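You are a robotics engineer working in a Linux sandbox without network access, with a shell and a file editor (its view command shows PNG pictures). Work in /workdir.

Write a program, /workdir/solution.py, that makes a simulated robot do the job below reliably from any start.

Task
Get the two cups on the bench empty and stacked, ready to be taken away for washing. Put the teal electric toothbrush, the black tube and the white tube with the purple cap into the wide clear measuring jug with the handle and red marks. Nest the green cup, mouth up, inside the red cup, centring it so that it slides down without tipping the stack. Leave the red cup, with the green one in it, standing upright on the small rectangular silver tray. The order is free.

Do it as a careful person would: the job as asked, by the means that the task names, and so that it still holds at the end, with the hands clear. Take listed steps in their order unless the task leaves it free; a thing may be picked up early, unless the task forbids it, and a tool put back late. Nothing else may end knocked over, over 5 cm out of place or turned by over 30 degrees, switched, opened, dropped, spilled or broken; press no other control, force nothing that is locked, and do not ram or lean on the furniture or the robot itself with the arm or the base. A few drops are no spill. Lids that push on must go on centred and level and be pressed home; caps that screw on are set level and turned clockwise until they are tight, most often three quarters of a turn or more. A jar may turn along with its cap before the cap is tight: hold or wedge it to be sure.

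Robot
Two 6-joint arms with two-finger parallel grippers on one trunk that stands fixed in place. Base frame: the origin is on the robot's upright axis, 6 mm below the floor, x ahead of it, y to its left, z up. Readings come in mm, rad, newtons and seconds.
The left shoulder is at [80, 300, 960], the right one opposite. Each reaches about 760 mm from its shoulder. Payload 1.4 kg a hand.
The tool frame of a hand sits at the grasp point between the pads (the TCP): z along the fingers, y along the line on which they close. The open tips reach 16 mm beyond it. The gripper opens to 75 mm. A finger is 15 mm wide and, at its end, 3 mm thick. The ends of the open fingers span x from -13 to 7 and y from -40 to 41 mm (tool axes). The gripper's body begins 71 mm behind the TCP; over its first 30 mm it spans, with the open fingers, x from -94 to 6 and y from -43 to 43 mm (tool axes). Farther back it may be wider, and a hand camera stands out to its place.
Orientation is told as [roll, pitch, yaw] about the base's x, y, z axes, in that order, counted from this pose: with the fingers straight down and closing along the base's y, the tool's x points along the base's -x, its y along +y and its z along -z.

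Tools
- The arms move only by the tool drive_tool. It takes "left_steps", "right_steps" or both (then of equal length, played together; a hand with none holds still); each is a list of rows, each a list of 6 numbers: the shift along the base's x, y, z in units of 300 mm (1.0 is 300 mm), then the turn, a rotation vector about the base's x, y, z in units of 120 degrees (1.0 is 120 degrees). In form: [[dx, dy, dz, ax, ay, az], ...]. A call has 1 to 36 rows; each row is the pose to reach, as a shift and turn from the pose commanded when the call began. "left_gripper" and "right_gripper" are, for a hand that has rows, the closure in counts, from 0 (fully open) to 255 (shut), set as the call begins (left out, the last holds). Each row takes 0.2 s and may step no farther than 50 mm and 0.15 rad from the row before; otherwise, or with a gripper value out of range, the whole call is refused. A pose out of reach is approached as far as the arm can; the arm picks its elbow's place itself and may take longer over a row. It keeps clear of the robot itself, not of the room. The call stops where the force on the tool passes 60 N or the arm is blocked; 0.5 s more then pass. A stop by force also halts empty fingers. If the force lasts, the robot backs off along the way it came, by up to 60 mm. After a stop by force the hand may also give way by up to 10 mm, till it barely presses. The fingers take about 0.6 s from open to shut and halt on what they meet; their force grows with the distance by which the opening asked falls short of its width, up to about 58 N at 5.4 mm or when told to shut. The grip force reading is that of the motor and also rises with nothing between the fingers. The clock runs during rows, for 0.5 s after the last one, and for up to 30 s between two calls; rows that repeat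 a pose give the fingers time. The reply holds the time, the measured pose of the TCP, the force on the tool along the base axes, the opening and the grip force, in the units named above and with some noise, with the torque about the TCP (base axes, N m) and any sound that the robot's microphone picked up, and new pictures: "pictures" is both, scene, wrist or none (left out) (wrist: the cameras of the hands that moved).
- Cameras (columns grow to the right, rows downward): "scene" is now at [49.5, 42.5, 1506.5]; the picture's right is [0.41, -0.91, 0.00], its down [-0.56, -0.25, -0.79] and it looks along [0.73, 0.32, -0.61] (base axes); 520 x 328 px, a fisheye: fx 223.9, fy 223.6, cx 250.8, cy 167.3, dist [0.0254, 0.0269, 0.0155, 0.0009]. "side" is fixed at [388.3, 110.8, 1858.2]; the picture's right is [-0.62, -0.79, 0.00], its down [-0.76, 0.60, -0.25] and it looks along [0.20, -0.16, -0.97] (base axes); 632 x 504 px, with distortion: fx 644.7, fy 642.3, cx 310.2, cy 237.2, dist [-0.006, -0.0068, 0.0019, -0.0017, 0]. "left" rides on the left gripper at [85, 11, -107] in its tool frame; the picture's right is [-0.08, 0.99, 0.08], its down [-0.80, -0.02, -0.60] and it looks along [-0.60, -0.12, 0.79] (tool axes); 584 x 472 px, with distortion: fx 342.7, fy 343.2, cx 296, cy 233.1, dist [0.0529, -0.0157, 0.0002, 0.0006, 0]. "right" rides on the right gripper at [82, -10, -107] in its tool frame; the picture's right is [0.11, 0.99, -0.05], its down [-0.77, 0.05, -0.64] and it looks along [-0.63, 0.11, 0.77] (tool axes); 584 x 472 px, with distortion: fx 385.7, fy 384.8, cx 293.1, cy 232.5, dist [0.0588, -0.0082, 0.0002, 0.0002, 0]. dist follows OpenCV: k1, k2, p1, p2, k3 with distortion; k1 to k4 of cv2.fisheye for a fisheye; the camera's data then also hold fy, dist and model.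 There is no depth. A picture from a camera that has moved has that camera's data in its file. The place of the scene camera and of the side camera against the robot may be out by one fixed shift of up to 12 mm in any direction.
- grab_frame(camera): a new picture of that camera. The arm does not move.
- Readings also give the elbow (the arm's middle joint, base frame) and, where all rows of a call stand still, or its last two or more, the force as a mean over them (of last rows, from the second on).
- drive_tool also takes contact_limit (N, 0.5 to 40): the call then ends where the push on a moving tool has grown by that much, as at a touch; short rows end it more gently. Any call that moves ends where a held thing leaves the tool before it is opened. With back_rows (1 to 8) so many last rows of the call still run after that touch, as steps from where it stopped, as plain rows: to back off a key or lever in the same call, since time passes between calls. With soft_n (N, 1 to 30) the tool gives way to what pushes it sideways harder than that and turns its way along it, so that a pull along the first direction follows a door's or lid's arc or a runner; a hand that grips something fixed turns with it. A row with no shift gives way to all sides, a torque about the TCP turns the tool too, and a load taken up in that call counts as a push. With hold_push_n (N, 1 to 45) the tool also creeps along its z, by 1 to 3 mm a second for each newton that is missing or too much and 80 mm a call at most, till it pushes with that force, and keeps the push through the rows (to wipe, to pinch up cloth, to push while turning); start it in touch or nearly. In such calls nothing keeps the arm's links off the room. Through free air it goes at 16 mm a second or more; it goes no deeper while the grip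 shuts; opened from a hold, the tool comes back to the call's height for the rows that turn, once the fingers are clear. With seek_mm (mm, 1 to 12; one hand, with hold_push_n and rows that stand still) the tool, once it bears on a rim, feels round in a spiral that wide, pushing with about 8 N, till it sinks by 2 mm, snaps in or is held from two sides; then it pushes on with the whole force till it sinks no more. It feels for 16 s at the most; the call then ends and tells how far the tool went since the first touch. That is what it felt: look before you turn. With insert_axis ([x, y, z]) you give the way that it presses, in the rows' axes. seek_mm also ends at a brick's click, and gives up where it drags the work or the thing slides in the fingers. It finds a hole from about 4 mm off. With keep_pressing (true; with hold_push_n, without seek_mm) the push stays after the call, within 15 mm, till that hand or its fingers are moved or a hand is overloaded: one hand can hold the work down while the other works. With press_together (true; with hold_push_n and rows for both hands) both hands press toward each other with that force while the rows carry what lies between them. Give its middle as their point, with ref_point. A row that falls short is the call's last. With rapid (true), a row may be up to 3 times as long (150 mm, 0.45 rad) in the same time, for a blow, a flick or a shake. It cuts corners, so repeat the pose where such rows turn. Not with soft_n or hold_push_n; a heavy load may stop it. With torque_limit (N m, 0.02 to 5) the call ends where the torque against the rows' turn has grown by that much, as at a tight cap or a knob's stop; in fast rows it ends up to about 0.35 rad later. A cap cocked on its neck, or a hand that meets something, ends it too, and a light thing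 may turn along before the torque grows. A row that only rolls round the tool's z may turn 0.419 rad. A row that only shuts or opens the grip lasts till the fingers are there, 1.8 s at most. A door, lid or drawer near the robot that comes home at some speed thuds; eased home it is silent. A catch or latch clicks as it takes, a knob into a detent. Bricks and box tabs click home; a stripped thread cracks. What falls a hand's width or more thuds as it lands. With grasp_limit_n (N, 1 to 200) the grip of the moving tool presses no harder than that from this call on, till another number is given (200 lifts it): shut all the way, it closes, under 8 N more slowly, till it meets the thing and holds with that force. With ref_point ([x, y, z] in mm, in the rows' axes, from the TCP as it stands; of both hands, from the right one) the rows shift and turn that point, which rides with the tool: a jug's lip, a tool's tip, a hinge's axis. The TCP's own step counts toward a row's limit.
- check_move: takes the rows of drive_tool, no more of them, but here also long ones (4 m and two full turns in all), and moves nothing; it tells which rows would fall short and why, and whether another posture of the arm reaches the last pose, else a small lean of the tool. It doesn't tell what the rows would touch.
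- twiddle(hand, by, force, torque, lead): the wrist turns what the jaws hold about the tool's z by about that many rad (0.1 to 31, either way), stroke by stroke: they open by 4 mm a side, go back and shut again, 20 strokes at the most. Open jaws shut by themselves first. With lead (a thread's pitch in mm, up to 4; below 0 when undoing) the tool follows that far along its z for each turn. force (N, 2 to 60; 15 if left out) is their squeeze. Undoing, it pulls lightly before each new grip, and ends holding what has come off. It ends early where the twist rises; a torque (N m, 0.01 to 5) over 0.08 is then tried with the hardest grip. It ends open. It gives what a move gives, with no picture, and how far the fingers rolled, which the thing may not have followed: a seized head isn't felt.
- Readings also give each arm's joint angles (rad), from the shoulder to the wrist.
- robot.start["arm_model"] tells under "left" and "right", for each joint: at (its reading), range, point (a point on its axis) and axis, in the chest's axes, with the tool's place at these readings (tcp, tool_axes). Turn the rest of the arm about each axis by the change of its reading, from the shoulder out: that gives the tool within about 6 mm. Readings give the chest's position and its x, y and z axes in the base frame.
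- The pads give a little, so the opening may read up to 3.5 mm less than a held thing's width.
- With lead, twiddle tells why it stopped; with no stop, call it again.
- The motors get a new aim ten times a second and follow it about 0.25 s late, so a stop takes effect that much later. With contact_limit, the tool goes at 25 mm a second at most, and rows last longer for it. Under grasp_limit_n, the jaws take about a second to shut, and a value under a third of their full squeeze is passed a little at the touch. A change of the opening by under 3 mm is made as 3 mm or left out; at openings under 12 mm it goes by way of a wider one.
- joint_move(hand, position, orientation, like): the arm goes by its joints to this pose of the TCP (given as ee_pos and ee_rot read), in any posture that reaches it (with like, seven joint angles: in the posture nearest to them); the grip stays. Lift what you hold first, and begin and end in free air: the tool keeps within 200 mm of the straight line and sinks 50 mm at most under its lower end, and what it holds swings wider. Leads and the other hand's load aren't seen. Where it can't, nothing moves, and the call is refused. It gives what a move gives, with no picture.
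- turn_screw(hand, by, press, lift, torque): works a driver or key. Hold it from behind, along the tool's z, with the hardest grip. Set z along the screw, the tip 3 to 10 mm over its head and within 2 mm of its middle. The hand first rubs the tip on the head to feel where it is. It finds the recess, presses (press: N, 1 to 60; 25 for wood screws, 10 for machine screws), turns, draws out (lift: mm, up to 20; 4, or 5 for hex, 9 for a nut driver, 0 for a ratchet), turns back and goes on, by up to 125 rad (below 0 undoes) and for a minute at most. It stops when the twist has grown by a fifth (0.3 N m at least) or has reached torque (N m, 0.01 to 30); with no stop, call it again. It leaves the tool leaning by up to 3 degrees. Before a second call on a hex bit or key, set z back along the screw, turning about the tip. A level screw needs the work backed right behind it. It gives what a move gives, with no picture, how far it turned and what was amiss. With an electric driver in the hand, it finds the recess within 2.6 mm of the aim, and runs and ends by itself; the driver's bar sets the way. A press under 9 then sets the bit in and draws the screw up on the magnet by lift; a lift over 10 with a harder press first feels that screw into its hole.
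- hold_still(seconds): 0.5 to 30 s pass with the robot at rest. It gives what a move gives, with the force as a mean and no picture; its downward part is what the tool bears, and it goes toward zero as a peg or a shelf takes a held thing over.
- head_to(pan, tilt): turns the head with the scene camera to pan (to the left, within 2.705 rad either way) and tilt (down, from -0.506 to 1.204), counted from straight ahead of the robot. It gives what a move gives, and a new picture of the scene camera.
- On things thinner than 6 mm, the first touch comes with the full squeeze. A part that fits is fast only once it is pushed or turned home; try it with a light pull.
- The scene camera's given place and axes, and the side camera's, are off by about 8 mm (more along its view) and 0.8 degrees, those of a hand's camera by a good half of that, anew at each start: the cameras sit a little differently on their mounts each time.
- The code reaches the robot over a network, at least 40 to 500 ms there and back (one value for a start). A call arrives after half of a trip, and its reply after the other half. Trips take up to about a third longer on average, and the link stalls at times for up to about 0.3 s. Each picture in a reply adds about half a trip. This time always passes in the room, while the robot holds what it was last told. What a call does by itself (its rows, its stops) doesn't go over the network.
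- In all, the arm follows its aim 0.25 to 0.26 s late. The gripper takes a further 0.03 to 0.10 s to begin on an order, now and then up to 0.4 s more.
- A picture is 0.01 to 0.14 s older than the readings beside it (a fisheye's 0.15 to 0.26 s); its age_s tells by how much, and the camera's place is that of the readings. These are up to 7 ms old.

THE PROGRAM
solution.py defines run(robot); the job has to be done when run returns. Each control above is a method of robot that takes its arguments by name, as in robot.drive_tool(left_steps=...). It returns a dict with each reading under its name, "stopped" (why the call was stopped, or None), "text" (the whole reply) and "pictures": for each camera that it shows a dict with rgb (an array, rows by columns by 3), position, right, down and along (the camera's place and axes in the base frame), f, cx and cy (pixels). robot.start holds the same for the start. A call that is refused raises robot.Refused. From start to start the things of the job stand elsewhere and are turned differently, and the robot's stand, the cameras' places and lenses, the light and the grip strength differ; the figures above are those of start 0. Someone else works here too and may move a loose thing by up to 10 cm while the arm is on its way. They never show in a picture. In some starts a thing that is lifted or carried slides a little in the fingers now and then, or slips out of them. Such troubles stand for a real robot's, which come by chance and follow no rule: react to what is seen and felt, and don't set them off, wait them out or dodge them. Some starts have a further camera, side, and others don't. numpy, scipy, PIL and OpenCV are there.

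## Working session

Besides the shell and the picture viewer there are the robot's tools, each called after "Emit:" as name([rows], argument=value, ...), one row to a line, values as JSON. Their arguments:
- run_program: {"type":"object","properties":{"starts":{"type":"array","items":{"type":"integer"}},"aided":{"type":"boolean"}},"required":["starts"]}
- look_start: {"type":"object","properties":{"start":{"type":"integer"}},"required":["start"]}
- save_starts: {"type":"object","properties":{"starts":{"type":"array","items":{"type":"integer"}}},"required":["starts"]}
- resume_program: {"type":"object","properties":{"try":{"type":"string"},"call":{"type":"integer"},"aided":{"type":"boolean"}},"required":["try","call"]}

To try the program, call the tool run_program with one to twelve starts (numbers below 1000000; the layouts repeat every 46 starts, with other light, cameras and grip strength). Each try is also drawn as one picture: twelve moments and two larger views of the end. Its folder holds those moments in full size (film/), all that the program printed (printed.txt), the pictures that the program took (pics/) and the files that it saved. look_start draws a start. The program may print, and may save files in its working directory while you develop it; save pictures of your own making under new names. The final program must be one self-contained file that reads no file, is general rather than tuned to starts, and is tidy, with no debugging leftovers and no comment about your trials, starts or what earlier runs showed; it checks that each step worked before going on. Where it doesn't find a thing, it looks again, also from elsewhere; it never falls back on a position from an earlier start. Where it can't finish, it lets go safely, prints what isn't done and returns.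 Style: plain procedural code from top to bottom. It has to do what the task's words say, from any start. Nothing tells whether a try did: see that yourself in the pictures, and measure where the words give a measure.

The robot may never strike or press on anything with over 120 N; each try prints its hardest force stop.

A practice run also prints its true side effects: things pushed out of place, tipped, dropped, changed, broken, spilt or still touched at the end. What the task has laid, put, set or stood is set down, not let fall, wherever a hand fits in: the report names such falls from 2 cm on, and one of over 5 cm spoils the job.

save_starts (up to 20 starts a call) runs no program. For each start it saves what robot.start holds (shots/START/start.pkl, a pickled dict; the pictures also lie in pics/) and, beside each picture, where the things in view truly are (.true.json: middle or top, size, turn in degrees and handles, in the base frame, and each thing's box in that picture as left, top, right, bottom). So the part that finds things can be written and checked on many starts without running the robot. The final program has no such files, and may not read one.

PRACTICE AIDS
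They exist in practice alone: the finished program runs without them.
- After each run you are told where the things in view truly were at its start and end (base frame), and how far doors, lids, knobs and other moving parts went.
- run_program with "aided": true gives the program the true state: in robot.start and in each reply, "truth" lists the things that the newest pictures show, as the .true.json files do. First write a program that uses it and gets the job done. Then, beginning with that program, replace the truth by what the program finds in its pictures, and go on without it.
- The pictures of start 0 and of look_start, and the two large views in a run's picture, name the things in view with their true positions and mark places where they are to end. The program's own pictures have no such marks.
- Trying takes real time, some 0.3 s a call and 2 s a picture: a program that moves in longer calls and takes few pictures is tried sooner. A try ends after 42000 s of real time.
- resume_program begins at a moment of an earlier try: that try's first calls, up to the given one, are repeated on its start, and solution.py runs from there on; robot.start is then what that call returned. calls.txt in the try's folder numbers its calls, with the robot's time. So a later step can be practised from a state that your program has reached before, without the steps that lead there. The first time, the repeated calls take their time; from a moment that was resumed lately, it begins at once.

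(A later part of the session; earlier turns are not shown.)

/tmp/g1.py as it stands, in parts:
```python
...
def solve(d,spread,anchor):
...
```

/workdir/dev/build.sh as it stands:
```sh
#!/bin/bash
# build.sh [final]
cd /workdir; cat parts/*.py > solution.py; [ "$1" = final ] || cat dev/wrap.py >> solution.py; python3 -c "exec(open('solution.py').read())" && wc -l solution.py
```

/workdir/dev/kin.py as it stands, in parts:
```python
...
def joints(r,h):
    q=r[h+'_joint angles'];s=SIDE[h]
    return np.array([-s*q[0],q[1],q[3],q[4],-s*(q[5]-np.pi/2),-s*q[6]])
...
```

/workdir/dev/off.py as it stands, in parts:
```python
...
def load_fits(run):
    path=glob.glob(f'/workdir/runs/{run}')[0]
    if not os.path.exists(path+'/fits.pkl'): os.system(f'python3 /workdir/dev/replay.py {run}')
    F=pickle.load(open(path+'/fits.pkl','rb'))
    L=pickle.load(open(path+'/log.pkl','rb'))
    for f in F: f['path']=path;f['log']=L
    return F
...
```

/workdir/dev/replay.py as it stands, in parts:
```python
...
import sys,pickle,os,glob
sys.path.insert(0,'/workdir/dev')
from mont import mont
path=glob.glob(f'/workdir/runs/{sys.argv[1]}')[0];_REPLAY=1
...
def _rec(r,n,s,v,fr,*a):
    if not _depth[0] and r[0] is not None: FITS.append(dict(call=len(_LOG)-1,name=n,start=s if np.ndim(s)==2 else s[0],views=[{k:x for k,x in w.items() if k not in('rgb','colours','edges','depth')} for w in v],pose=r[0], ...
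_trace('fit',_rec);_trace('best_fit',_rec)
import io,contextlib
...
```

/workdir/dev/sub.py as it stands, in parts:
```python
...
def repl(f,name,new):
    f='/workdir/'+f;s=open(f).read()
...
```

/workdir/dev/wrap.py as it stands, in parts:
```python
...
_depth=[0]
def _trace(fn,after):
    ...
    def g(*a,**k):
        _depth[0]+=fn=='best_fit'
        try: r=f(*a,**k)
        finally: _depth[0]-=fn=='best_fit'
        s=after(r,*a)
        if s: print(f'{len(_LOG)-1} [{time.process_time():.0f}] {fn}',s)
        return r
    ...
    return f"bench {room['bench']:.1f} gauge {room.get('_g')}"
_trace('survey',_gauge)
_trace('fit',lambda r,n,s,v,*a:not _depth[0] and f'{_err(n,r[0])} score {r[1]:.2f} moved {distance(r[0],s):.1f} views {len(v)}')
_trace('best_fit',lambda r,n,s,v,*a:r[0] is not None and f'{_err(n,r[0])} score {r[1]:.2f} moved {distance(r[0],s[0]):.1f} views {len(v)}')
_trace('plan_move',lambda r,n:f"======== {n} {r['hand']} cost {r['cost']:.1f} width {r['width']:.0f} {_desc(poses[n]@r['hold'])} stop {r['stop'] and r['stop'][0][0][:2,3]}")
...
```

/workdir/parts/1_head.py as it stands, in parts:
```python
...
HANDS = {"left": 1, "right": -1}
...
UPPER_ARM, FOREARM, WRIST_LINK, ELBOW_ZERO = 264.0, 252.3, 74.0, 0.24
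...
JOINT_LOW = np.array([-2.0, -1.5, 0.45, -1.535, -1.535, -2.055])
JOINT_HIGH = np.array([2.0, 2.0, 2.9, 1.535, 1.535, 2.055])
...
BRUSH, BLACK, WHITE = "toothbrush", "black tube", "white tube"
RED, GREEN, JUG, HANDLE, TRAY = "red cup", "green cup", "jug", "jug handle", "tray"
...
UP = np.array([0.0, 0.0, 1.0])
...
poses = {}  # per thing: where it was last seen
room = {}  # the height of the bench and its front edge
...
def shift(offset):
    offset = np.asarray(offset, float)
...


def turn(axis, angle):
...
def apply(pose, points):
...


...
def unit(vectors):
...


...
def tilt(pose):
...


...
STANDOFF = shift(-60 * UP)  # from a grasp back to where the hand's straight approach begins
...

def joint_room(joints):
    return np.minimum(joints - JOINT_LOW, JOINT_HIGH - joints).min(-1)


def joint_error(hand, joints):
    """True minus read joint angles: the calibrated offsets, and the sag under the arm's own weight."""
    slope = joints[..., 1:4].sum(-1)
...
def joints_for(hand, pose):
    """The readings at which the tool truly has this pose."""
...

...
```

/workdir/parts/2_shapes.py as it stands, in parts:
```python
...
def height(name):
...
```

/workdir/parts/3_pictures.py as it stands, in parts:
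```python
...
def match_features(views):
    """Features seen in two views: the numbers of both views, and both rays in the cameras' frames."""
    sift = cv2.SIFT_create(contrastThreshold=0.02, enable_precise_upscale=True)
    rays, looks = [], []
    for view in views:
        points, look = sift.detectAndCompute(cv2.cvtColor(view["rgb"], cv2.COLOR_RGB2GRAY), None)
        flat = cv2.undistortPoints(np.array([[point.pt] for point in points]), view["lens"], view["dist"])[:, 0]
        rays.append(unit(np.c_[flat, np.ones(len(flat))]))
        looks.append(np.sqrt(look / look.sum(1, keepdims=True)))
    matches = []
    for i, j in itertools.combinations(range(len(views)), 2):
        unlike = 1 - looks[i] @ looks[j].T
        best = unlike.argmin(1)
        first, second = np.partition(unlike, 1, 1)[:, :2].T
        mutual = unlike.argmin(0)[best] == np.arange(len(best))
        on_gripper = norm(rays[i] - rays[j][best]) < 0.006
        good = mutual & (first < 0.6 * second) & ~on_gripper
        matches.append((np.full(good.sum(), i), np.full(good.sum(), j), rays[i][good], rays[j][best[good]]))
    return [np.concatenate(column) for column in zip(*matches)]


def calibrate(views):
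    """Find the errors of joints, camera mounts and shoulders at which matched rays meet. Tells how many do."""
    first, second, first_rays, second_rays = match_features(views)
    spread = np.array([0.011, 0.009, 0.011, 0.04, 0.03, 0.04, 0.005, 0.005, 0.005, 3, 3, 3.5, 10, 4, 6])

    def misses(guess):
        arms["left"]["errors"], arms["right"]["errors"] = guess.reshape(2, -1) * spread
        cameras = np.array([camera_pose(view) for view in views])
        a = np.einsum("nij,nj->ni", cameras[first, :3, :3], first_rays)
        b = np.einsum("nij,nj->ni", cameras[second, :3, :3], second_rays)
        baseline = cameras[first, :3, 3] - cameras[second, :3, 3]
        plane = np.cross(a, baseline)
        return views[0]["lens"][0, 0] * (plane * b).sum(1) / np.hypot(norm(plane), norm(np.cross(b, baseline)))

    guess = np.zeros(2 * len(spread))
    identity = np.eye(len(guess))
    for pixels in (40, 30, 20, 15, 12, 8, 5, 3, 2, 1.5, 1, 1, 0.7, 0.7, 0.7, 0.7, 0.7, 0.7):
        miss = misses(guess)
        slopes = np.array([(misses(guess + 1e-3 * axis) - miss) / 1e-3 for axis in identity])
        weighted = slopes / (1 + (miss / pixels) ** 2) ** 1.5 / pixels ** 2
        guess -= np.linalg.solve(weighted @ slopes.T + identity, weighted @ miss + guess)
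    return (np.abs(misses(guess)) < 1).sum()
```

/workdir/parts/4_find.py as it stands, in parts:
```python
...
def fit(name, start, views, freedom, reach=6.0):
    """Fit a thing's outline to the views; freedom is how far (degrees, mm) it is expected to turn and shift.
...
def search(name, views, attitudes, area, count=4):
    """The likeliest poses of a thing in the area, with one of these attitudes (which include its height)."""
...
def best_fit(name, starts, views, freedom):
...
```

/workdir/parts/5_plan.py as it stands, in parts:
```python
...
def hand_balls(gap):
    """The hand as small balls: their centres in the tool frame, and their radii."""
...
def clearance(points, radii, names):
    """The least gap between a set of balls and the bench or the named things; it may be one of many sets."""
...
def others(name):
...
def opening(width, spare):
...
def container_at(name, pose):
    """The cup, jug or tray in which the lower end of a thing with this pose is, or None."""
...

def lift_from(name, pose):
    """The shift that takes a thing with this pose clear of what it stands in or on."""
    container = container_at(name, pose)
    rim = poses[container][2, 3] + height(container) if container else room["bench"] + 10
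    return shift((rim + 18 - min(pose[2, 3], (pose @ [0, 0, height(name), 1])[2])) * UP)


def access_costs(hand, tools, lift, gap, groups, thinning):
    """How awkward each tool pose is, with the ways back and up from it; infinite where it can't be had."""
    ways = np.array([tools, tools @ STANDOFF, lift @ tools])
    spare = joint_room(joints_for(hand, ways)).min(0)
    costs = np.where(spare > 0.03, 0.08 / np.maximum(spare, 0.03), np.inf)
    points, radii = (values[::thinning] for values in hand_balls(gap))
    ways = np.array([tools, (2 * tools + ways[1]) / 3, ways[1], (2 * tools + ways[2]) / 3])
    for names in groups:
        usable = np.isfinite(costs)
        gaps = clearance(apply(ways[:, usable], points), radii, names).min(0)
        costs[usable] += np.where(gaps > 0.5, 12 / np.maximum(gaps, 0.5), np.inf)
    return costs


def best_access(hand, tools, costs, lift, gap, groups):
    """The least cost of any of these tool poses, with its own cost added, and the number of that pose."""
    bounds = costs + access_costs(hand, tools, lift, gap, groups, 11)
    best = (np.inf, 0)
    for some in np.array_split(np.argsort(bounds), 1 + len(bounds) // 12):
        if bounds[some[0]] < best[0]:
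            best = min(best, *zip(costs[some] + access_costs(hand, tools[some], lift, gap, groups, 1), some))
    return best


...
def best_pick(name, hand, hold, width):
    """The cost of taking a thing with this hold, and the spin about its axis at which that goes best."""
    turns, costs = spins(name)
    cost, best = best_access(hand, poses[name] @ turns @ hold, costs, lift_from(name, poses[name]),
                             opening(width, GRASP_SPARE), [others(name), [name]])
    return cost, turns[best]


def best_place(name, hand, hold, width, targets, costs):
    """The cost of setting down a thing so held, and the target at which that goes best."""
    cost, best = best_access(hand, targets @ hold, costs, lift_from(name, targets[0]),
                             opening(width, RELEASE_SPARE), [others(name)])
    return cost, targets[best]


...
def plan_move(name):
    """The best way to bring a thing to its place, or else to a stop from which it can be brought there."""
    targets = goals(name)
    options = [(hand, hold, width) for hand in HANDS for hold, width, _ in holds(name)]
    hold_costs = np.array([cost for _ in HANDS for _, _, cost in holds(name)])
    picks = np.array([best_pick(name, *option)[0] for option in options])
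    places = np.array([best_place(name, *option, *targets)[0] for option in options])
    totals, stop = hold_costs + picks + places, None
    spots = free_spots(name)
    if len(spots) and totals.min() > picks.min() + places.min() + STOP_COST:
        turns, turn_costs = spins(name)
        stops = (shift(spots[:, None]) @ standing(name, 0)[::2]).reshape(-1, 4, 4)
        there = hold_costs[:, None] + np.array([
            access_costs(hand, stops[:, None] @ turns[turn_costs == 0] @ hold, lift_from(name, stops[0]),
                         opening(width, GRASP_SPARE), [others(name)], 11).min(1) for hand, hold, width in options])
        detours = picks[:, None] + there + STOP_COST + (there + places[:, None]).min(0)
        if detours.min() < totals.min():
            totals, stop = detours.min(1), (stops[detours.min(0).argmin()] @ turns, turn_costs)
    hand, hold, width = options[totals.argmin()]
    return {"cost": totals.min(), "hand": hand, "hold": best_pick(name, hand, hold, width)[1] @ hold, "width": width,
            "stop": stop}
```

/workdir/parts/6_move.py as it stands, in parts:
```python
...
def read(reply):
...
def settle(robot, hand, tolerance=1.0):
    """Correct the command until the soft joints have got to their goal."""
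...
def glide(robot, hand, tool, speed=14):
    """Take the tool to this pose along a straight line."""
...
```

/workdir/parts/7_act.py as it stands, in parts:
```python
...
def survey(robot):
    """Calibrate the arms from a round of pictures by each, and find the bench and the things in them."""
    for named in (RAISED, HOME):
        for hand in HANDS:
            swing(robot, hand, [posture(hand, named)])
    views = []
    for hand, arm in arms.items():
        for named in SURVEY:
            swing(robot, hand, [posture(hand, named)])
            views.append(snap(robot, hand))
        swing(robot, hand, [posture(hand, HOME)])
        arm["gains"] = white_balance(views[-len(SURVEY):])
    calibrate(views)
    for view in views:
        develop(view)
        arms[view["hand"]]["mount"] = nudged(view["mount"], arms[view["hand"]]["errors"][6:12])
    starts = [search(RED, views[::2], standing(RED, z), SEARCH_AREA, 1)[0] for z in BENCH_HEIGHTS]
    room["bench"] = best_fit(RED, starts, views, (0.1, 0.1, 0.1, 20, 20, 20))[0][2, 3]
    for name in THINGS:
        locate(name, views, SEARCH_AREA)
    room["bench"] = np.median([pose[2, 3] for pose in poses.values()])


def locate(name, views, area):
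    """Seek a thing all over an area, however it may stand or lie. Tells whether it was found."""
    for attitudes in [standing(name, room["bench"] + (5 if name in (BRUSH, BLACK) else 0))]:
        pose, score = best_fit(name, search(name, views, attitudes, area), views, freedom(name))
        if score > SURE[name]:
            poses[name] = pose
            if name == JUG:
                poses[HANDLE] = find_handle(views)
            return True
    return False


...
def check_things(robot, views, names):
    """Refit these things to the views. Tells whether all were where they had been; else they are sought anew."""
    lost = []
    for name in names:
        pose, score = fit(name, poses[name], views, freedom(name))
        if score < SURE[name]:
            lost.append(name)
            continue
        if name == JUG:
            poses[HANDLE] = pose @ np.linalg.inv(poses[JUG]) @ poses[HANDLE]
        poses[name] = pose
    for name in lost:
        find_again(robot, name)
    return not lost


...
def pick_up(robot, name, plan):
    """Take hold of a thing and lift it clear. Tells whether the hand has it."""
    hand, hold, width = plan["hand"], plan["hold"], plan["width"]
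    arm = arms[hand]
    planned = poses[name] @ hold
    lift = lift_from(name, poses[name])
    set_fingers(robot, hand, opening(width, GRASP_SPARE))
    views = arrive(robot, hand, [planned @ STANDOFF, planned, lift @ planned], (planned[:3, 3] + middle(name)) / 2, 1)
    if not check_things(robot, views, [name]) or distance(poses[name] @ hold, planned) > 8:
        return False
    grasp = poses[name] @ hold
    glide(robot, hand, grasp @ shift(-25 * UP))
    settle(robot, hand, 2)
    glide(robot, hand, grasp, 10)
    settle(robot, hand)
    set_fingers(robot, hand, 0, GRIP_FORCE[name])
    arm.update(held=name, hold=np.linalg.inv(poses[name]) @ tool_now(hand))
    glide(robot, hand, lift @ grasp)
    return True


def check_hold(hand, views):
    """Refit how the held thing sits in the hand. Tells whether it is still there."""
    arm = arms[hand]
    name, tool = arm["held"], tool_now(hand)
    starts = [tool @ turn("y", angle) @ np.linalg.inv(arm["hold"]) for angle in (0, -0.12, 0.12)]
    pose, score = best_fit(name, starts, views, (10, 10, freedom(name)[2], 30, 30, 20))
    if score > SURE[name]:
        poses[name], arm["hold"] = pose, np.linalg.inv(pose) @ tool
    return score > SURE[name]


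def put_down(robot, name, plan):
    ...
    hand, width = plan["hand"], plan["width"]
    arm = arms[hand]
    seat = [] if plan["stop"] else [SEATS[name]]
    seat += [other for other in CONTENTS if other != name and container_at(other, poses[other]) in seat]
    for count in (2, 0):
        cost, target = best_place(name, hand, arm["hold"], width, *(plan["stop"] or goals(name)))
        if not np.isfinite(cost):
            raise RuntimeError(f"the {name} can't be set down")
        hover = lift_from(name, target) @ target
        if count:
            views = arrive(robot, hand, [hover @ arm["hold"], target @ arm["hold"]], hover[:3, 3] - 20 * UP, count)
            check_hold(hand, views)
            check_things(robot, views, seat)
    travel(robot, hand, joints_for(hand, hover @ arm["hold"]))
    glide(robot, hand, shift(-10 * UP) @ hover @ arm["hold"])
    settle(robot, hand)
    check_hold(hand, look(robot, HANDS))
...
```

```bash
cd /workdir && export OMP_NUM_THREADS=1 OPENBLAS_NUM_THREADS=1; python3 - <<'E'
import sys,re;sys.path.insert(0,'/workdir/dev');from sub import *
sub('parts/3_pictures.py','''        rays.append(unit(np.c_[flat, np.ones(len(flat))]))
''','''        rays.append(np.c_[flat, np.ones(len(flat))])
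''')
sub('parts/3_pictures.py','''        good = mutual & (first < 0.6 * second) & ~on_gripper
        matches.append((np.full(good.sum(), i), np.full(good.sum(), j), rays[i][good], rays[j][best[good]]))
''','''        good = mutual & (first < 0.6 * second) & ~on_gripper
        if good.sum() < 12:
            continue
        a, b = rays[i][good], rays[j][best[good]]
        agree = np.flatnonzero(cv2.findEssentialMat(a[:, :2], b[:, :2], np.eye(3), cv2.RANSAC, 0.999, 0.003, 200)[1])
        if len(agree) >= 12:
            matches.append((np.full(len(agree), i), np.full(len(agree), j), unit(a[agree]), unit(b[agree])))
''')
sub('parts/3_pictures.py','''    for pixels in (40, 30, 20, 15, 12, 8, 5, 3, 2, 1.5, 1, 1, 0.7, 0.7, 0.7, 0.7, 0.7, 0.7):
        miss = misses(guess)
        slopes = np.array([(misses(guess + 1e-3 * axis) - miss) / 1e-3 for axis in identity])
        weighted = slopes / (1 + (miss / pixels) ** 2) ** 1.5 / pixels ** 2
        guess -= np.linalg.solve(weighted @ slopes.T + identity, weighted @ miss + guess)
''','''    for pixels in (20, 12, 8, 5, 3, 2, 1.5, 1, 0.7):
        miss = misses(guess)
        slopes = np.array([(misses(guess + 1e-3 * axis) - miss) / 1e-3 for axis in identity])
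        for _ in range(8):
            weighted = slopes / (pixels ** 2 + miss ** 2) ** 1.5
            step = -np.linalg.solve(weighted @ slopes.T + identity, weighted @ miss + guess)
            guess, miss = guess + step, miss + step @ slopes
''')
repl('parts/1_head.py','joint_room','''
def joint_room(joints):
    """The least angle to a joint's limit; 150 mm of spare reach count as one rad."""
    bends = np.cos((JOINT_LOW[2] - ELBOW_ZERO) / 2) - np.cos((joints[..., 2] - ELBOW_ZERO) / 2)
    return np.minimum(np.minimum(joints - JOINT_LOW, JOINT_HIGH - joints).min(-1), (UPPER_ARM + FOREARM) * bends / 150)
''')
P='parts/5_plan.py'
repl(P,'lift_from','''
def lifted(hand, name, pose):
    """A thing's pose, or each of several like ones, raised clear of what it stands in or on."""
    first = pose.reshape(-1, 4, 4)[0]
    container = container_at(name, first)
    rim = poses[container][2, 3] + height(container) if container else room["bench"] + 15
    place = shift(pose[..., :3, 3])
    raised = shift(pose[..., :3, 3] * [1, 1, 0] + (rim + 20 + height(name) * max(-first[2, 2], 0)) * UP)
    if name == WHITE and container == JUG:
        # The hand must be steep to reach into the jug, but flatter to reach above it: so the tube goes in aslant.
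        outward = turn("z", np.arctan2(first[1, 3] - 300 * HANDS[hand], first[0, 3]))
        raised = raised @ outward @ turn("y", -0.3) @ outward.T
    return raised @ np.linalg.inv(place) @ pose
''')
repl(P,'access_costs','''
def access_costs(name, hand, hold, gap, places, groups, thinning):
    """How awkward it is to hold a thing at each of these poses, with the ways back and up; infinite if it can't be."""
    tools = places @ hold
    ways = np.array([tools, tools @ STANDOFF, lifted(hand, name, places) @ hold])
    spare = joint_room(joints_for(hand, ways)).min(0)
    costs = np.where(spare > 0.015, 0.15 / np.maximum(spare, 0.015), np.inf)
    points, radii = (values[::thinning] for values in hand_balls(gap))
    ways = np.array([tools, (2 * tools + ways[1]) / 3, ways[1], (2 * tools + ways[2]) / 3])
    for names in groups:
        usable = np.isfinite(costs)
        gaps = clearance(apply(ways[:, usable], points), radii, names).min(0)
        costs[usable] += np.where(gaps > 0.5, 12 / np.maximum(gaps, 0.5), np.inf)
    return costs
''')
repl(P,'best_access','''
def best_access(name, hand, hold, gap, places, costs, groups):
    """The least cost of holding a thing at any of these poses, with that pose's own cost, and its number."""
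    bounds = costs + access_costs(name, hand, hold, gap, places, groups, 11)
    best = (np.inf, 0)
    for some in np.array_split(np.argsort(bounds), 1 + len(bounds) // 12):
        if bounds[some[0]] < best[0] - 0.3:
            best = min(best, *zip(costs[some] + access_costs(name, hand, hold, gap, places[some], groups, 1), some))
    return best
''')
sub(P,'''best_access(hand, poses[name] @ turns @ hold, costs, lift_from(name, poses[name]),
                             opening(width, GRASP_SPARE), [others(name), [name]])''','''best_access(name, hand, hold, opening(width, GRASP_SPARE), poses[name] @ turns, costs,
                             [others(name), [name]])''')
sub(P,'''best_access(hand, targets @ hold, costs, lift_from(name, targets[0]),
                             opening(width, RELEASE_SPARE), [others(name)])''','''best_access(name, hand, hold, opening(width, RELEASE_SPARE), targets, costs, [others(name)])''')
sub(P,'''access_costs(hand, stops[:, None] @ turns[turn_costs == 0] @ hold, lift_from(name, stops[0]),
                         opening(width, GRASP_SPARE), [others(name)], 11)''','''access_costs(name, hand, hold, opening(width, GRASP_SPARE), stops[:, None] @ turns[turn_costs == 0],
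                         [others(name)], 11)''')
A='parts/7_act.py'
sub(A,'''    lift = lift_from(name, poses[name])
''','''    above = lifted(hand, name, poses[name]) @ hold
''')
sub(A,'planned, lift @ planned]','planned, above]')
sub(A,'''    glide(robot, hand, lift @ grasp)
''','''    glide(robot, hand, lifted(hand, name, poses[name]) @ hold)
    settle(robot, hand, 4)
''')
sub(A,'lift_from(name, target) @ target','lifted(hand, name, target)')
repl(A,'freedom','''
def freedom(name, lean):
    return lean, lean, 20 if name in (*TUBES, TRAY) else 0.01, 20, 20, 5


def fit_resting(name, starts, views):
    """Fit a thing that is not held. It is taken to stand upright unless it clearly leans."""
    pose, score = best_fit(name, starts, views, freedom(name, 0.01 if name in CLEAR else 2))
    if tilt(pose) > 4:
        return pose, score
    upright = shift((pose @ [0, 0, height(name) / 2, 1])[:3] - height(name) / 2 * UP)
    return fit(name, upright @ turn("z", np.arctan2(pose[1, 0], pose[0, 0])), views, freedom(name, 0.01), 3)
''')
sub(A,'best_fit(name, search(name, views, attitudes, area), views, freedom(name))','fit_resting(name, search(name, views, attitudes, area), views)')
sub(A,'fit(name, poses[name], views, freedom(name))','fit_resting(name, [poses[name]], views)')
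sub(A,'(10, 10, freedom(name)[2], 30, 30, 20)','freedom(name, 10)')
sub(A,'(0.1, 0.1, 0.1, 20, 20, 20)','freedom(RED, 0.01)')
sub('dev/wrap.py',"_depth[0]+=fn=='best_fit'","_depth[0]+=fn in('best_fit','fit_resting')")
sub('dev/wrap.py',"_depth[0]-=fn=='best_fit'","_depth[0]-=fn in('best_fit','fit_resting')")
s=open('dev/wrap.py').read()
s=re.sub(r"_trace\('fit',.*\n","",s).replace("_trace('best_fit',lambda r,n,s,v,*a:r[0] is not None and","for _f in('best_fit','fit_resting'): _trace(_f,lambda r,n,s,v,*a:not _depth[0] and").replace("_trace('survey'","_trace('calibrate',lambda r,v:str(r))\n_trace('survey'")
open('dev/wrap.py','w').write(s)
sub('dev/replay.py',"_trace('fit',_rec)","_trace('fit_resting',_rec)");sub('dev/replay.py',"v,fr,*a","v,*a");sub('dev/replay.py',"freedom=fr,","")
E
timeout 500 python3 dev/plan_test.py "[0,4,21,27]"; dev/build.sh
```

```text
0 whi:R 9 w4 h-33p45 26/6 f10 | too:R 3 w6 h6p90 50/31 | bla:R 8 w56 h19p85 5/12 | red:L 5 w6 h-42p50 24/50 | gre:L 10 w5 h-48p55 50/2 f20 29s
4 whi:R 10 w47 h52p55 43/3 f10 | too:R 3 w6 h51p90 50/28 | bla:R 10 w56 h22p95 4/15 | red:L 8 w7 h-33p60 12/50 | gre:L 10 w5 h1p55 50/2 f20 24s
21 whi:R 11 w47 h30p50 47/3 f5 | too:R 3 w7 h59p85 50/12 | bla:R 7 w5 h80p95 47/15 | red:L 6 w6 h-17p50 31/50 | gre:L 9 w4 h-17p45 50/2 f20 21s
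27 whi:R 12 w4 h61p55 50/4 f10 | too:R 3 w6 h28p90 50/31 | bla:L* 14 w56 h-10p80 15/50 | bla:R 5 w5 h30p100 31/11 | red:L 9 w7 h-25p60 21/50 | gre:L 8 w4 h-8p40 50/2 f20 23s
1226 solution.py
```

Emit:
run_program(starts=[0], aided=true)

```text
start 0: the program ran to its end; ended at 759 s after 292 calls; force stops 0; side effects: rinse mug is still touched; picture: runs/009_start0/film.png
truly, at the start (base frame, mm): electric toothbrush middle [530.0, 22.0, 935.0], turned 86.0 degrees; measuring jug middle [641.0, -144.0, 899.0], turned -85.0 degrees; face wash tube middle [645.0, 42.0, 926.0], turned 109.0 degrees; hair gel tube middle [536.0, -134.0, 889.0], turned -33.0 degrees; rinse mug middle [530.0, 22.0, 869.0], turned 86.0 degrees; red cup middle [645.0, 42.0, 874.0], turned 109.0 degrees; jewellery tray middle [666.0, 211.0, 834.0], turned -29.0 degrees; gold bangle middle [567.0, 517.0, 831.0], turned 95.0 degrees; polish drawer middle [582.0, 515.0, 705.0], slid to 0.0 (shut 0.0, open 240.0); silver locket middle [560.0, 596.0, 832.0], turned 95.0 degrees; toothbrush head middle [538.0, 21.0, 1031.0], turned to 0.0 degrees (shut 0.0, open 360.0); roller drawer middle [663.0, -486.0, 705.0], slid to 0.0 (shut 0.0, open 240.0); water beaker middle [776.0, 353.0, 891.0], turned 95.0 degrees; wide middle drawer middle [622.0, 14.0, 723.0], slid to 0.0 (shut 0.0, open 240.0); lip pencil middle [531.0, 400.0, 522.0], turned -85.0 degrees; eye pencil middle [529.0, 421.0, 522.0], turned -86.0 degrees
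truly, at the end (base frame, mm): electric toothbrush middle [617.0, -142.0, 934.0], turned 72.0 degrees; measuring jug middle [641.0, -144.0, 899.0], turned -85.0 degrees; face wash tube middle [661.0, -130.0, 925.0], turned 86.0 degrees; hair gel tube middle [635.0, -101.0, 893.0], turned 23.0 degrees; rinse mug middle [530.0, 23.0, 903.0], turned 90.0 degrees; red cup middle [661.0, 213.0, 878.0], turned 136.0 degrees; jewellery tray middle [666.0, 211.0, 834.0], turned -29.0 degrees; toothbrush head middle [624.0, -145.0, 1030.0], turned to -819.8 degrees (shut 0.0, open 360.0); wide middle drawer middle [622.0, 14.0, 723.0], slid to 0.0 (shut 0.0, open 240.0); lipstick cap middle [780.0, -31.0, 878.0], turned -92.0 degrees; lipstick middle [780.0, -31.0, 860.0], turned -92.0 degrees; red nail tips middle [786.0, -141.0, 840.0], turned -144.0 degrees; wax tin middle [868.0, 27.0, 859.0], turned -50.0 degrees; hair dryer middle [857.0, 219.0, 862.0], turned -85.0 degrees; water beaker middle [776.0, 353.0, 891.0], turned 95.0 degrees; hair dryer switch middle [872.0, 253.0, 874.0], turned to -0.0 degrees (shut 0.0, open 50.0)
truly, parts that move: polish drawer slides from 0 (shut) to 240 (open) mm: 0 at the start, 0 to 0 on the way, 0 at the end; toothbrush head turns from 0 (shut) to 360 (open) degrees: 0 at the start, -819.8 to 3.5 on the way, -819.8 at the end; roller drawer slides from 0 (shut) to 240 (open) mm: 0 at the start, 0 to 0 on the way, 0 at the end; wide middle drawer slides from 0 (shut) to 240 (open) mm: 0 at the start, 0 to 0 on the way, 0 at the end; toothbrush button slides from 0 (shut) to 3 (open) mm: -0 at the start, -0 to -0 on the way, -0 at the end; hair dryer switch turns from 0 (shut) to 50 (open) degrees: -0 at the start, -0 to -0 on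 the way, -0 at the end; roller heater switch turns from 0 (shut) to 50 (open) degrees: -0 at the start, -0 to -0 on the way, -0 at the end; wax heat dial turns from 0 (shut) to 140 (open) degrees: 0 at the start, 0 to 0 on the way, 0 at the end
fit_resting tray [665.4 209.3 827.3] tilt 0.0 err [ 1.2 -0.4  0.4] ttilt 0 score 0.55 moved 3.6 views 3
256 [70] travel left True miss [ 0.6  1.3 10.8] [-0.  -1.2  0.6] lead [-0.1 -1.2  0.2 -0.7 -0.3 -0.3] F [-3.8, 0.2, -0.4]
261 [70] settle left None miss [-1.2 -1.1 -0.9] [-0.3  0.5 -0.2] lead [-0.1 -0.4 -0.4 -0.3  0.1 -0.1] F [-5.5, 0.1, -2.4]
263 [70] best_fit red c [655.9 210.7 891.6] tilt 1.7 err [0.7 1.1 0.7] ttilt 1 score 0.54 moved 2.2 views 2
263 [70] check_hold True gap 6.4 hold [ 2.7 36.  88.2] h-9 p42
264 [70] glide left True miss [-0.4 -1.5 -5.9] [-0.2  0.4  0.1] lead [-0.1 -0.4 -0.4 -0.3  0.1 -0.1] F [8.1, -1.6, 0.5]
271 [70] best_fit red c [657.9 212.  874. ] tilt 0.2 err [-0.3  0.4  0.1] ttilt 1 score 0.44 moved 0.4 views 2
271 [70] check_hold True gap 6.4 hold [ 2.3 36.4 88.5] h-9 p42
272 [70] set_fingers left 15 -> 14.6 F 0.1
276 [70] fit_resting red c [658.9 211.3 870.7] tilt 0.0 err [-0.2 -0.4 -0.2] ttilt 0 score 0.46 moved 1.6 views 2
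276 [71] plan_move ======== green cup left cost 9.8 width 5 [502.7   3.2 905.5] h-45 p55 stop None
277 [71] set_fingers left 27 -> 26.9 F 0.2
278 [71] travel right True miss [ 7.5 -0.7 -6. ] [ 0.4 -2.1 -0.2] lead [ 0.  -0.1 -0.8 -1.6  0.2  0.1] F [-0.8, 1.5, 0.8]
279 [71] travel left True miss [ 2.5 -1.4  7.2] [-0.7 -0.9  0.1] lead [-0.  -1.2 -0.4 -0.1 -0.1 -0.2] F [3.6, -1.8, -0.4]
281 [71] fit_resting green [530.8  18.5 863.4] tilt 0.0 err [ 1.7 -1.2  1.5] ttilt 0 score 0.46 moved 2.7 views 2
282 [71] glide left True miss [ 2.7 -1.5 13. ] [-1.  -1.3  0.3] lead [-0.  -1.2 -0.4 -0.1 -0.1 -0.2] F [-3.5, 2.3, 0.1]
283 [71] settle left None miss [ 0.8 -0.8  1.4] [-0.2 -0.3  0.1] lead [-0.  -0.3 -0.1  0.1  0.   0.1] F [0.3, 0.7, 2.5]
288 [71] settle left None miss [-2.2  1.2 -3. ] [ 0.3  0.7 -0.1] lead [0.  0.  0.1 0.3 0.  0. ] F [-4.7, 2.1, 0.1]
289 [71] set_fingers left 0 -> 7.7 F 44.6
290 [71] glide left True miss [ -7.8   5.5 -22.9] [ 2.1  3.5 -0.2] lead [0.  0.  0.1 0.3 0.  0. ] F [0.2, -0.6, -4.2]
292 [71] settle left None miss [-0.6  0.4 -2.3] [ 0.2  0.2 -0. ] lead [-0.1 -1.3 -0.2 -1.3 -0.1  0.1] F [3.9, -2.6, -2.9]
Traceback (most recent call last):
  File "solution.py", line 1223, in run
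    try: _run(_Robot(robot))
         ~~~~^^^^^^^^^^^^^^^
  File "solution.py", line 1164, in run
    put_down(robot, to_do[0], plan)
    ~~~~~~~~^^^^^^^^^^^^^^^^^^^^^^^
  File "solution.py", line 1126, in put_down
    raise RuntimeError(f"the {name} can't be set down")
RuntimeError: the green cup can't be set down
```

```bash
cd /workdir && ls && wc -l parts/* && cat parts/1_head.py parts/2_shapes.py
```

```text
dev
parts
pics
runs
shots
solution.py
start0
  209 parts/1_head.py
   95 parts/2_shapes.py
  158 parts/3_pictures.py
  138 parts/4_find.py
  295 parts/5_plan.py
   74 parts/6_move.py
  197 parts/7_act.py
 1166 total
"""Put the toothbrush and both tubes into the jug, then stack the two cups on the tray.

The hand cameras first survey the bench. That calibrates both arms and locates the things, by fitting
their outlines to the pictures. Then one arm moves a thing at a time while the other arm watches.

Lengths are in mm. A pose is a 4 x 4 matrix in the base frame; a thing's origin is the middle of its foot.
"""
import itertools

import cv2
import numpy as np
from scipy.sparse.csgraph import dijkstra
from scipy.spatial import Delaunay, KDTree
from scipy.spatial.transform import Rotation

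# ---------------------------------------------------------------- the robot

HANDS = {"left": 1, "right": -1}
OTHER = {"left": "right", "right": "left"}
UPPER_ARM, FOREARM, WRIST_LINK, ELBOW_ZERO = 264.0, 252.3, 74.0, 0.24
WRIST_TO_TCP = np.array([44.0, 0.0, 166.4])
JOINT_LOW = np.array([-2.0, -1.5, 0.45, -1.535, -1.535, -2.055])
JOINT_HIGH = np.array([2.0, 2.0, 2.9, 1.535, 1.535, 2.055])
FRICTION = np.radians([0.17, 0.4, 0.45, 0.45, 0.3, 0.28])  # how far each joint trails its command
BACKLASH = np.radians([0.14, 0.03, 0.01, 0.02, 0.045, 0.03])  # how far each link trails its motor
JOINT_LEVER = np.array([550, 500, 400, 300, 250, 250])  # how far the hand or its load goes per rad
FULL_GAP, ARM_RADIUS, TRUNK_RADIUS = 75.0, 52.0, 130.0

# Poses of the left hand (x, y, z, heading, pitch from straight down, roll); the right hand mirrors them.
RAISED = (310, 300, 990, 0, 0, 0)
HOME = (365, 290, 1085, -25, 25, 0)
SURVEY = [(320, 380, 1000, 10, 50, 50), (330, 450, 1040, -40, 55, -50), (490, 400, 1200, -35, 58, 68), HOME,
          (430, 100, 1160, -80, 57, -85), (330, 20, 1000, -30, 55, -85), (310, 60, 1010, 25, 52, 0),
          (350, 80, 1050, 5, 22, 10), (390, 70, 1110, -15, 37, 85)]

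# Convex pieces of a finger, as corners (x, z, thickness) in the tool frame.
FINGER = [[(4, 16, 3), (-6, 16, 3), (5, -5, 5), (-23, -5, 5)],
          [(5, -5, 5), (-23, -5, 5), (5, -54, 22), (-70, -54, 22)],
          [(5, -53, 24), (-92, -53, 24), (5, -67, 24), (-92, -67, 24)]]

# ---------------------------------------------------------------- the things

BRUSH, BLACK, WHITE = "toothbrush", "black tube", "white tube"
RED, GREEN, JUG, HANDLE, TRAY = "red cup", "green cup", "jug", "jug handle", "tray"
CONTENTS, TUBES, CUPS, CLEAR = (WHITE, BRUSH, BLACK), (WHITE, BLACK), (RED, GREEN), (JUG, HANDLE, TRAY)
THINGS = (RED, GREEN, BLACK, BRUSH, WHITE, JUG, TRAY)
SEATS = {WHITE: JUG, BRUSH: JUG, BLACK: JUG, RED: TRAY, GREEN: RED}  # what goes where, in the order of the work
SURE = {RED: 0.25, GREEN: 0.15, BLACK: 0.25, BRUSH: 0.25, WHITE: 0.25, JUG: 0.28, TRAY: 0.35}  # least score of a fit
COLOURS = ["red", "green", "teal", "black", "white", "purple"]

# Cross-sections from the foot up: height, half length, half width, colour above that height.
SECTIONS = {
    GREEN: [(0, 28, 28, "green"), (2, 29, 29, "green"), (85, 34.3, 34.3, None)],
    RED: [(0, 34.5, 34.5, "red"), (2, 35.6, 35.6, "red"), (95, 38.4, 38.4, None)],
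    BRUSH: [(0, 14.5, 14.5, "teal"), (105, 14.2, 14.2, "teal"), (133, 7.5, 7.5, "teal"), (139, 3.7, 3.7, "teal"),
            (193, 3, 3, "white"), (198, 6, 6, "white"), (207, 5, 5, None)],
    BLACK: [(0, 19, 19, "black"), (25, 20, 20, "black"), (190, 28.6, 0.7, None)],
    WHITE: [(0, 16.5, 16.5, "purple"), (17, 17.2, 17.2, "white"), (125, 24, 0.7, None)],
    JUG: [(0, 47.5, 47.5, None), (145, 55, 55, None)],
    HANDLE: [(30, 5, 9, None), (120, 5, 9, None)],
    TRAY: [(0, 75, 43.5, None), (12.5, 73, 44, None)],
}
HANDLE_REACH = 94.5
WALL, FLOOR = 3.0, {GREEN: 5.0, RED: 5.0, JUG: 5.0, TRAY: 3.0}
SEARCH_AREA = (420, 820, -520, 460)
BENCH_HEIGHTS = range(780, 870, 10)

GRIP_HEIGHTS = {WHITE: {110: 0, 117: 1}, BLACK: {155: 0, 175: 0.5}, BRUSH: {158: 0, 178: 0.5}}  # with their costs
PINCH_DEPTH = {RED: 18.0, GREEN: 12.0}  # how far the fingers reach below a cup's rim
GRIP_FORCE = {WHITE: 15, BLACK: 20, BRUSH: 25, RED: 35, GREEN: 35}
GRASP_SPARE, RELEASE_SPARE = 22.0, 9.0  # how much wider than the thing the fingers open
STOP_COST = 6.0  # of setting a thing down on its way, to take it anew
FAR = 50  # gaps beyond this all count alike

UP = np.array([0.0, 0.0, 1.0])

arms = {}  # per hand: its readings, its commanded pose, its calibration and what it holds
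poses = {}  # per thing: where it was last seen
room = {}  # the height of the bench and its front edge


# ---------------------------------------------------------------- poses

def shift(offset):
    offset = np.asarray(offset, float)
    pose = np.tile(np.eye(4), offset.shape[:-1] + (1, 1))
    pose[..., :3, 3] = offset
    return pose


def turn(axis, angle):
    i, j = {"x": (1, 2), "y": (2, 0), "z": (0, 1)}[axis]
    pose = np.tile(np.eye(4), np.shape(angle) + (1, 1))
    pose[..., i, i] = pose[..., j, j] = np.cos(angle)
    pose[..., j, i] = np.sin(angle)
    pose[..., i, j] = -np.sin(angle)
    return pose


def apply(pose, points):
    return points @ np.swapaxes(pose[..., :3, :3], -1, -2) + pose[..., None, :3, 3]


def nudged(pose, step):
    """The pose turned about its own origin by step[:3] and shifted by step[3:], in base axes."""
    moved = shift(pose[:3, 3] + step[3:6])
    moved[:3, :3] = Rotation.from_rotvec(step[:3]).as_matrix() @ pose[:3, :3]
    return moved


def step_between(start, end):
    return np.r_[Rotation.from_matrix(end[:3, :3] @ start[:3, :3].T).as_rotvec(), end[:3, 3] - start[:3, 3]]


def norm(vectors):
    return np.linalg.norm(vectors, axis=-1)


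def unit(vectors):
    return vectors / (norm(vectors)[..., None] + 1e-9)


def distance(pose, other):
    return norm(pose[..., :3, 3] - other[..., :3, 3])


def tilt(pose):
    return np.degrees(np.arccos(np.clip(pose[..., 2, 2], -1, 1)))


def pointing(heading, pitch, roll=0.0):
    """A tool attitude, from angles in degrees."""
    return turn("z", np.radians(heading)) @ turn("y", np.pi - np.radians(pitch)) @ turn("z", np.radians(roll))


STANDOFF = shift(-60 * UP)  # from a grasp back to where the hand's straight approach begins


# ---------------------------------------------------------------- kinematics

def chain(hand, joints):
    """Shoulder, elbow, end of the forearm and wrist centre, and the pose of the tool."""
    q = np.moveaxis(joints, -1, 0)
    out = np.stack([np.cos(q[0]), np.sin(q[0]), 0 * q[0]], -1)
    points = [[60, 300 * HANDS[hand], 960] + 20 * out]
    slopes = [q[1], q[1] + q[2] - ELBOW_ZERO, q[1] + q[2] + q[3]]
    for length, slope in zip((UPPER_ARM, FOREARM, WRIST_LINK), slopes):
        slope = np.asarray(slope)[..., None]
        points.append(points[-1] + length * (np.sin(slope) * out + np.cos(slope) * [0, 0, 1]))
    attitude = turn("z", q[0]) @ turn("y", slopes[2]) @ turn("x", q[4]) @ turn("z", q[5])
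    return np.stack(points, -2), shift(points[-1]) @ attitude @ shift(WRIST_TO_TCP)


def forward(hand, joints):
    return chain(hand, joints)[1]


def inverse(hand, pose):
    """Joints for a tool pose. Out of reach, the elbow comes out straighter than its limit."""
    wrist = (pose @ shift(-WRIST_TO_TCP))[..., :3, 3] - [60, 300 * HANDS[hand], 960]
    heading = np.arctan2(wrist[..., 1], wrist[..., 0])
    local = turn("z", -heading) @ pose
    slope = np.arctan2(local[..., 0, 2], local[..., 2, 2]) % (2 * np.pi)
    out = np.hypot(wrist[..., 0], wrist[..., 1]) - 20 - WRIST_LINK * np.sin(slope)
    up = wrist[..., 2] - WRIST_LINK * np.cos(slope)
    bend = np.arccos(np.clip((out ** 2 + up ** 2 - UPPER_ARM ** 2 - FOREARM ** 2) / (2 * UPPER_ARM * FOREARM), -1, 1))
    shoulder = np.arctan2(out, up) - np.arctan2(FOREARM * np.sin(bend), UPPER_ARM + FOREARM * np.cos(bend))
    return np.stack([heading, shoulder, bend + ELBOW_ZERO, slope - shoulder - bend - ELBOW_ZERO,
                     -np.arcsin(np.clip(local[..., 1, 2], -1, 1)), np.arctan2(local[..., 1, 0], local[..., 1, 1])], -1)


def joint_room(joints):
    """The least angle to a joint's limit; 150 mm of spare reach count as one rad."""
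    bends = np.cos((JOINT_LOW[2] - ELBOW_ZERO) / 2) - np.cos((joints[..., 2] - ELBOW_ZERO) / 2)
    return np.minimum(np.minimum(joints - JOINT_LOW, JOINT_HIGH - joints).min(-1), (UPPER_ARM + FOREARM) * bends / 150)


def joint_error(hand, joints):
    """True minus read joint angles: the calibrated offsets, and the sag under the arm's own weight."""
    slope = joints[..., 1:4].sum(-1)
    sag = np.zeros(joints.shape)
    sag[..., 1] = 0.45 + 0.17 * np.sin(joints[..., 1])
    sag[..., 2] = 0.9 - 0.23 * joints[..., 2]
    sag[..., 3] = 0.43 * np.sin(slope) - 0.25 * joints[..., 3]
    sag[..., 4] = 0.5 * np.cos(slope) * np.sin(joints[..., 4])
    return arms[hand]["errors"][:6] + np.radians(sag)


def tool_at(hand, joints, way=0):
    """The true tool pose at these readings; way is the direction in which each joint moved last."""
    return shift(arms[hand]["errors"][12:]) @ forward(hand, joints + joint_error(hand, joints) - BACKLASH * way)


def tool_now(hand):
    return tool_at(hand, arms[hand]["joints"], arms[hand]["way"])


def joints_for(hand, pose):
    """The readings at which the tool truly has this pose."""
    joints = inverse(hand, shift(-arms[hand]["errors"][12:]) @ pose)
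    return joints - joint_error(hand, joints)


def posture(hand, named):
    x, y, z, heading, pitch, roll = named
    side = HANDS[hand]
    return inverse(hand, shift([x, side * y, z]) @ pointing(side * heading, pitch, side * roll))


# ---------------------------------------------------------------- shapes

def height(name):
    return SECTIONS[name][-1][0]


def half_axes(name, z):
    heights, lengths, widths, _ = zip(*SECTIONS[name])
    return np.interp(z, heights, lengths), np.interp(z, heights, widths)


def colour_at(name, z):
    """Index into COLOURS, or -1 for clear and shiny things."""
    colour = [section[3] for section in SECTIONS[name][:-1] if section[0] <= max(z, SECTIONS[name][0][0])][-1]
    return COLOURS.index(colour) if colour else -1


def ring(name, z, count=48):
    """Points round a thing's cross-section."""
    length, width = half_axes(name, z)
    angle = np.arange(count) * 2 * np.pi / count
    x, y = np.cos(angle), np.sin(angle)
    squareness = (np.abs(x) ** 16 + np.abs(y) ** 16) ** (1 / 16) if name == TRAY else 1
    return np.c_[length * x / squareness, width * y / squareness, np.full(count, z)]


def build_edges(name):
    """The edges of a thing's mesh: middle, vector, normals of the two faces, colour, and whether on the rim."""
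    heights = [section[0] for section in SECTIONS[name]]
    levels = np.unique(np.concatenate([np.linspace(a, b, 2 + int((b - a) / 6)) for a, b in zip(heights, heights[1:])]))
    rings = [ring(name, z) for z in levels]
    grid = np.array([rings[0] * [0, 0, 1]] + rings + [rings[-1] * [0, 0, 1]])
    ahead = np.roll(grid, -1, 1)
    faces = unit(np.cross(ahead[1:] - grid[:-1], grid[1:] - ahead[:-1]))
    upright = (grid[1:-2], grid[2:-1], faces[1:-1], np.roll(faces, 1, 1)[1:-1])
    level = (grid[1:-1], ahead[1:-1], faces[:-1], faces[1:])
    start, end, face, other = (np.concatenate(pair).reshape(-1, 3) for pair in zip(upright, level))
    middle = (start + end) / 2
    return {"middle": middle, "vector": end - start, "face": face, "other": other,
            "colour": np.array([colour_at(name, z) for z in middle[:, 2]]), "rim": middle[:, 2] == heights[-1]}


EDGES = {name: build_edges(name) for name in SECTIONS}


def outline(name, pose, eye):
    """A thing's outline as seen from the eye: points, outward normals, tangents and colours."""
    edges = EDGES[name]
    sight = edges["middle"] - (eye - pose[:3, 3]) @ pose[:3, :3]
    shown = (sight * edges["face"]).sum(1) * (sight * edges["other"]).sum(1) < 0
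    if name in (JUG, TRAY):
        shown |= edges["rim"]
    normals = unit(np.cross(sight[shown], edges["vector"][shown]))
    normals *= np.sign((normals * (edges["face"] + edges["other"])[shown]).sum(1))[:, None]
    return (apply(pose, edges["middle"][shown]), normals @ pose[:3, :3].T,
            edges["vector"][shown] @ pose[:3, :3].T, edges["colour"][shown])


def box(xs, ys, zs):
    return np.array(list(itertools.product(xs, ys, zs)), float)


def hand_pieces(gap):
    """Convex pieces in the tool frame: the fingers, the plate, the motors, the camera's stalk and the camera."""
    fingers = [np.array([(x, side * (gap / 2 + y), z) for x, z, thick in piece for y in (0, thick)])
               for piece in FINGER for side in (1, -1)]
    return fingers + [box((-94, 6), (-44, 44), (-85, -66)), box((-85, -17), (-31, 31), (-195, -85)),
                      box((-17, 70), (-10, 10), (-124, -112)), box((60, 91), (-22, 22), (-131, -101))]


def arm_pieces(hand, joints, gap):
    """Convex pieces of the whole arm in the base frame."""
    points, tool = chain(hand, joints)[0], tool_at(hand, joints)
    ball = 45 * unit(box((-1, 0, 1), (-1, 0, 1), (-1, 0, 1)))
    return [apply(tool, piece) for piece in hand_pieces(gap)] + [np.r_[a + ball, b + ball]
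                                                                 for a, b in zip(points, points[1:])]


def gap_to(name, pose, points):
    """Distance from points to a thing's material, below zero within it."""
    x, y, z = np.moveaxis((points - pose[:3, 3]) @ pose[:3, :3], -1, 0)
    length, width = half_axes(name, z)
    if name == TRAY:
        side = np.maximum(np.abs(x) - length, np.abs(y) - width)
    elif name == HANDLE:
        side, z = np.maximum(np.abs(x + 18) - 24, np.abs(y) - 12), z - 15
    else:
        side = np.hypot(np.maximum(np.abs(x) - (length - width), 0), y) - width
    ends = np.maximum(z - height(name), -z)
    gap = np.where((side > 0) & (ends > 0), np.hypot(side, ends), np.maximum(side, ends))
    if name in FLOOR:
        gap = np.maximum(gap, np.minimum(-side - WALL, z - FLOOR[name]))
    return gap
```

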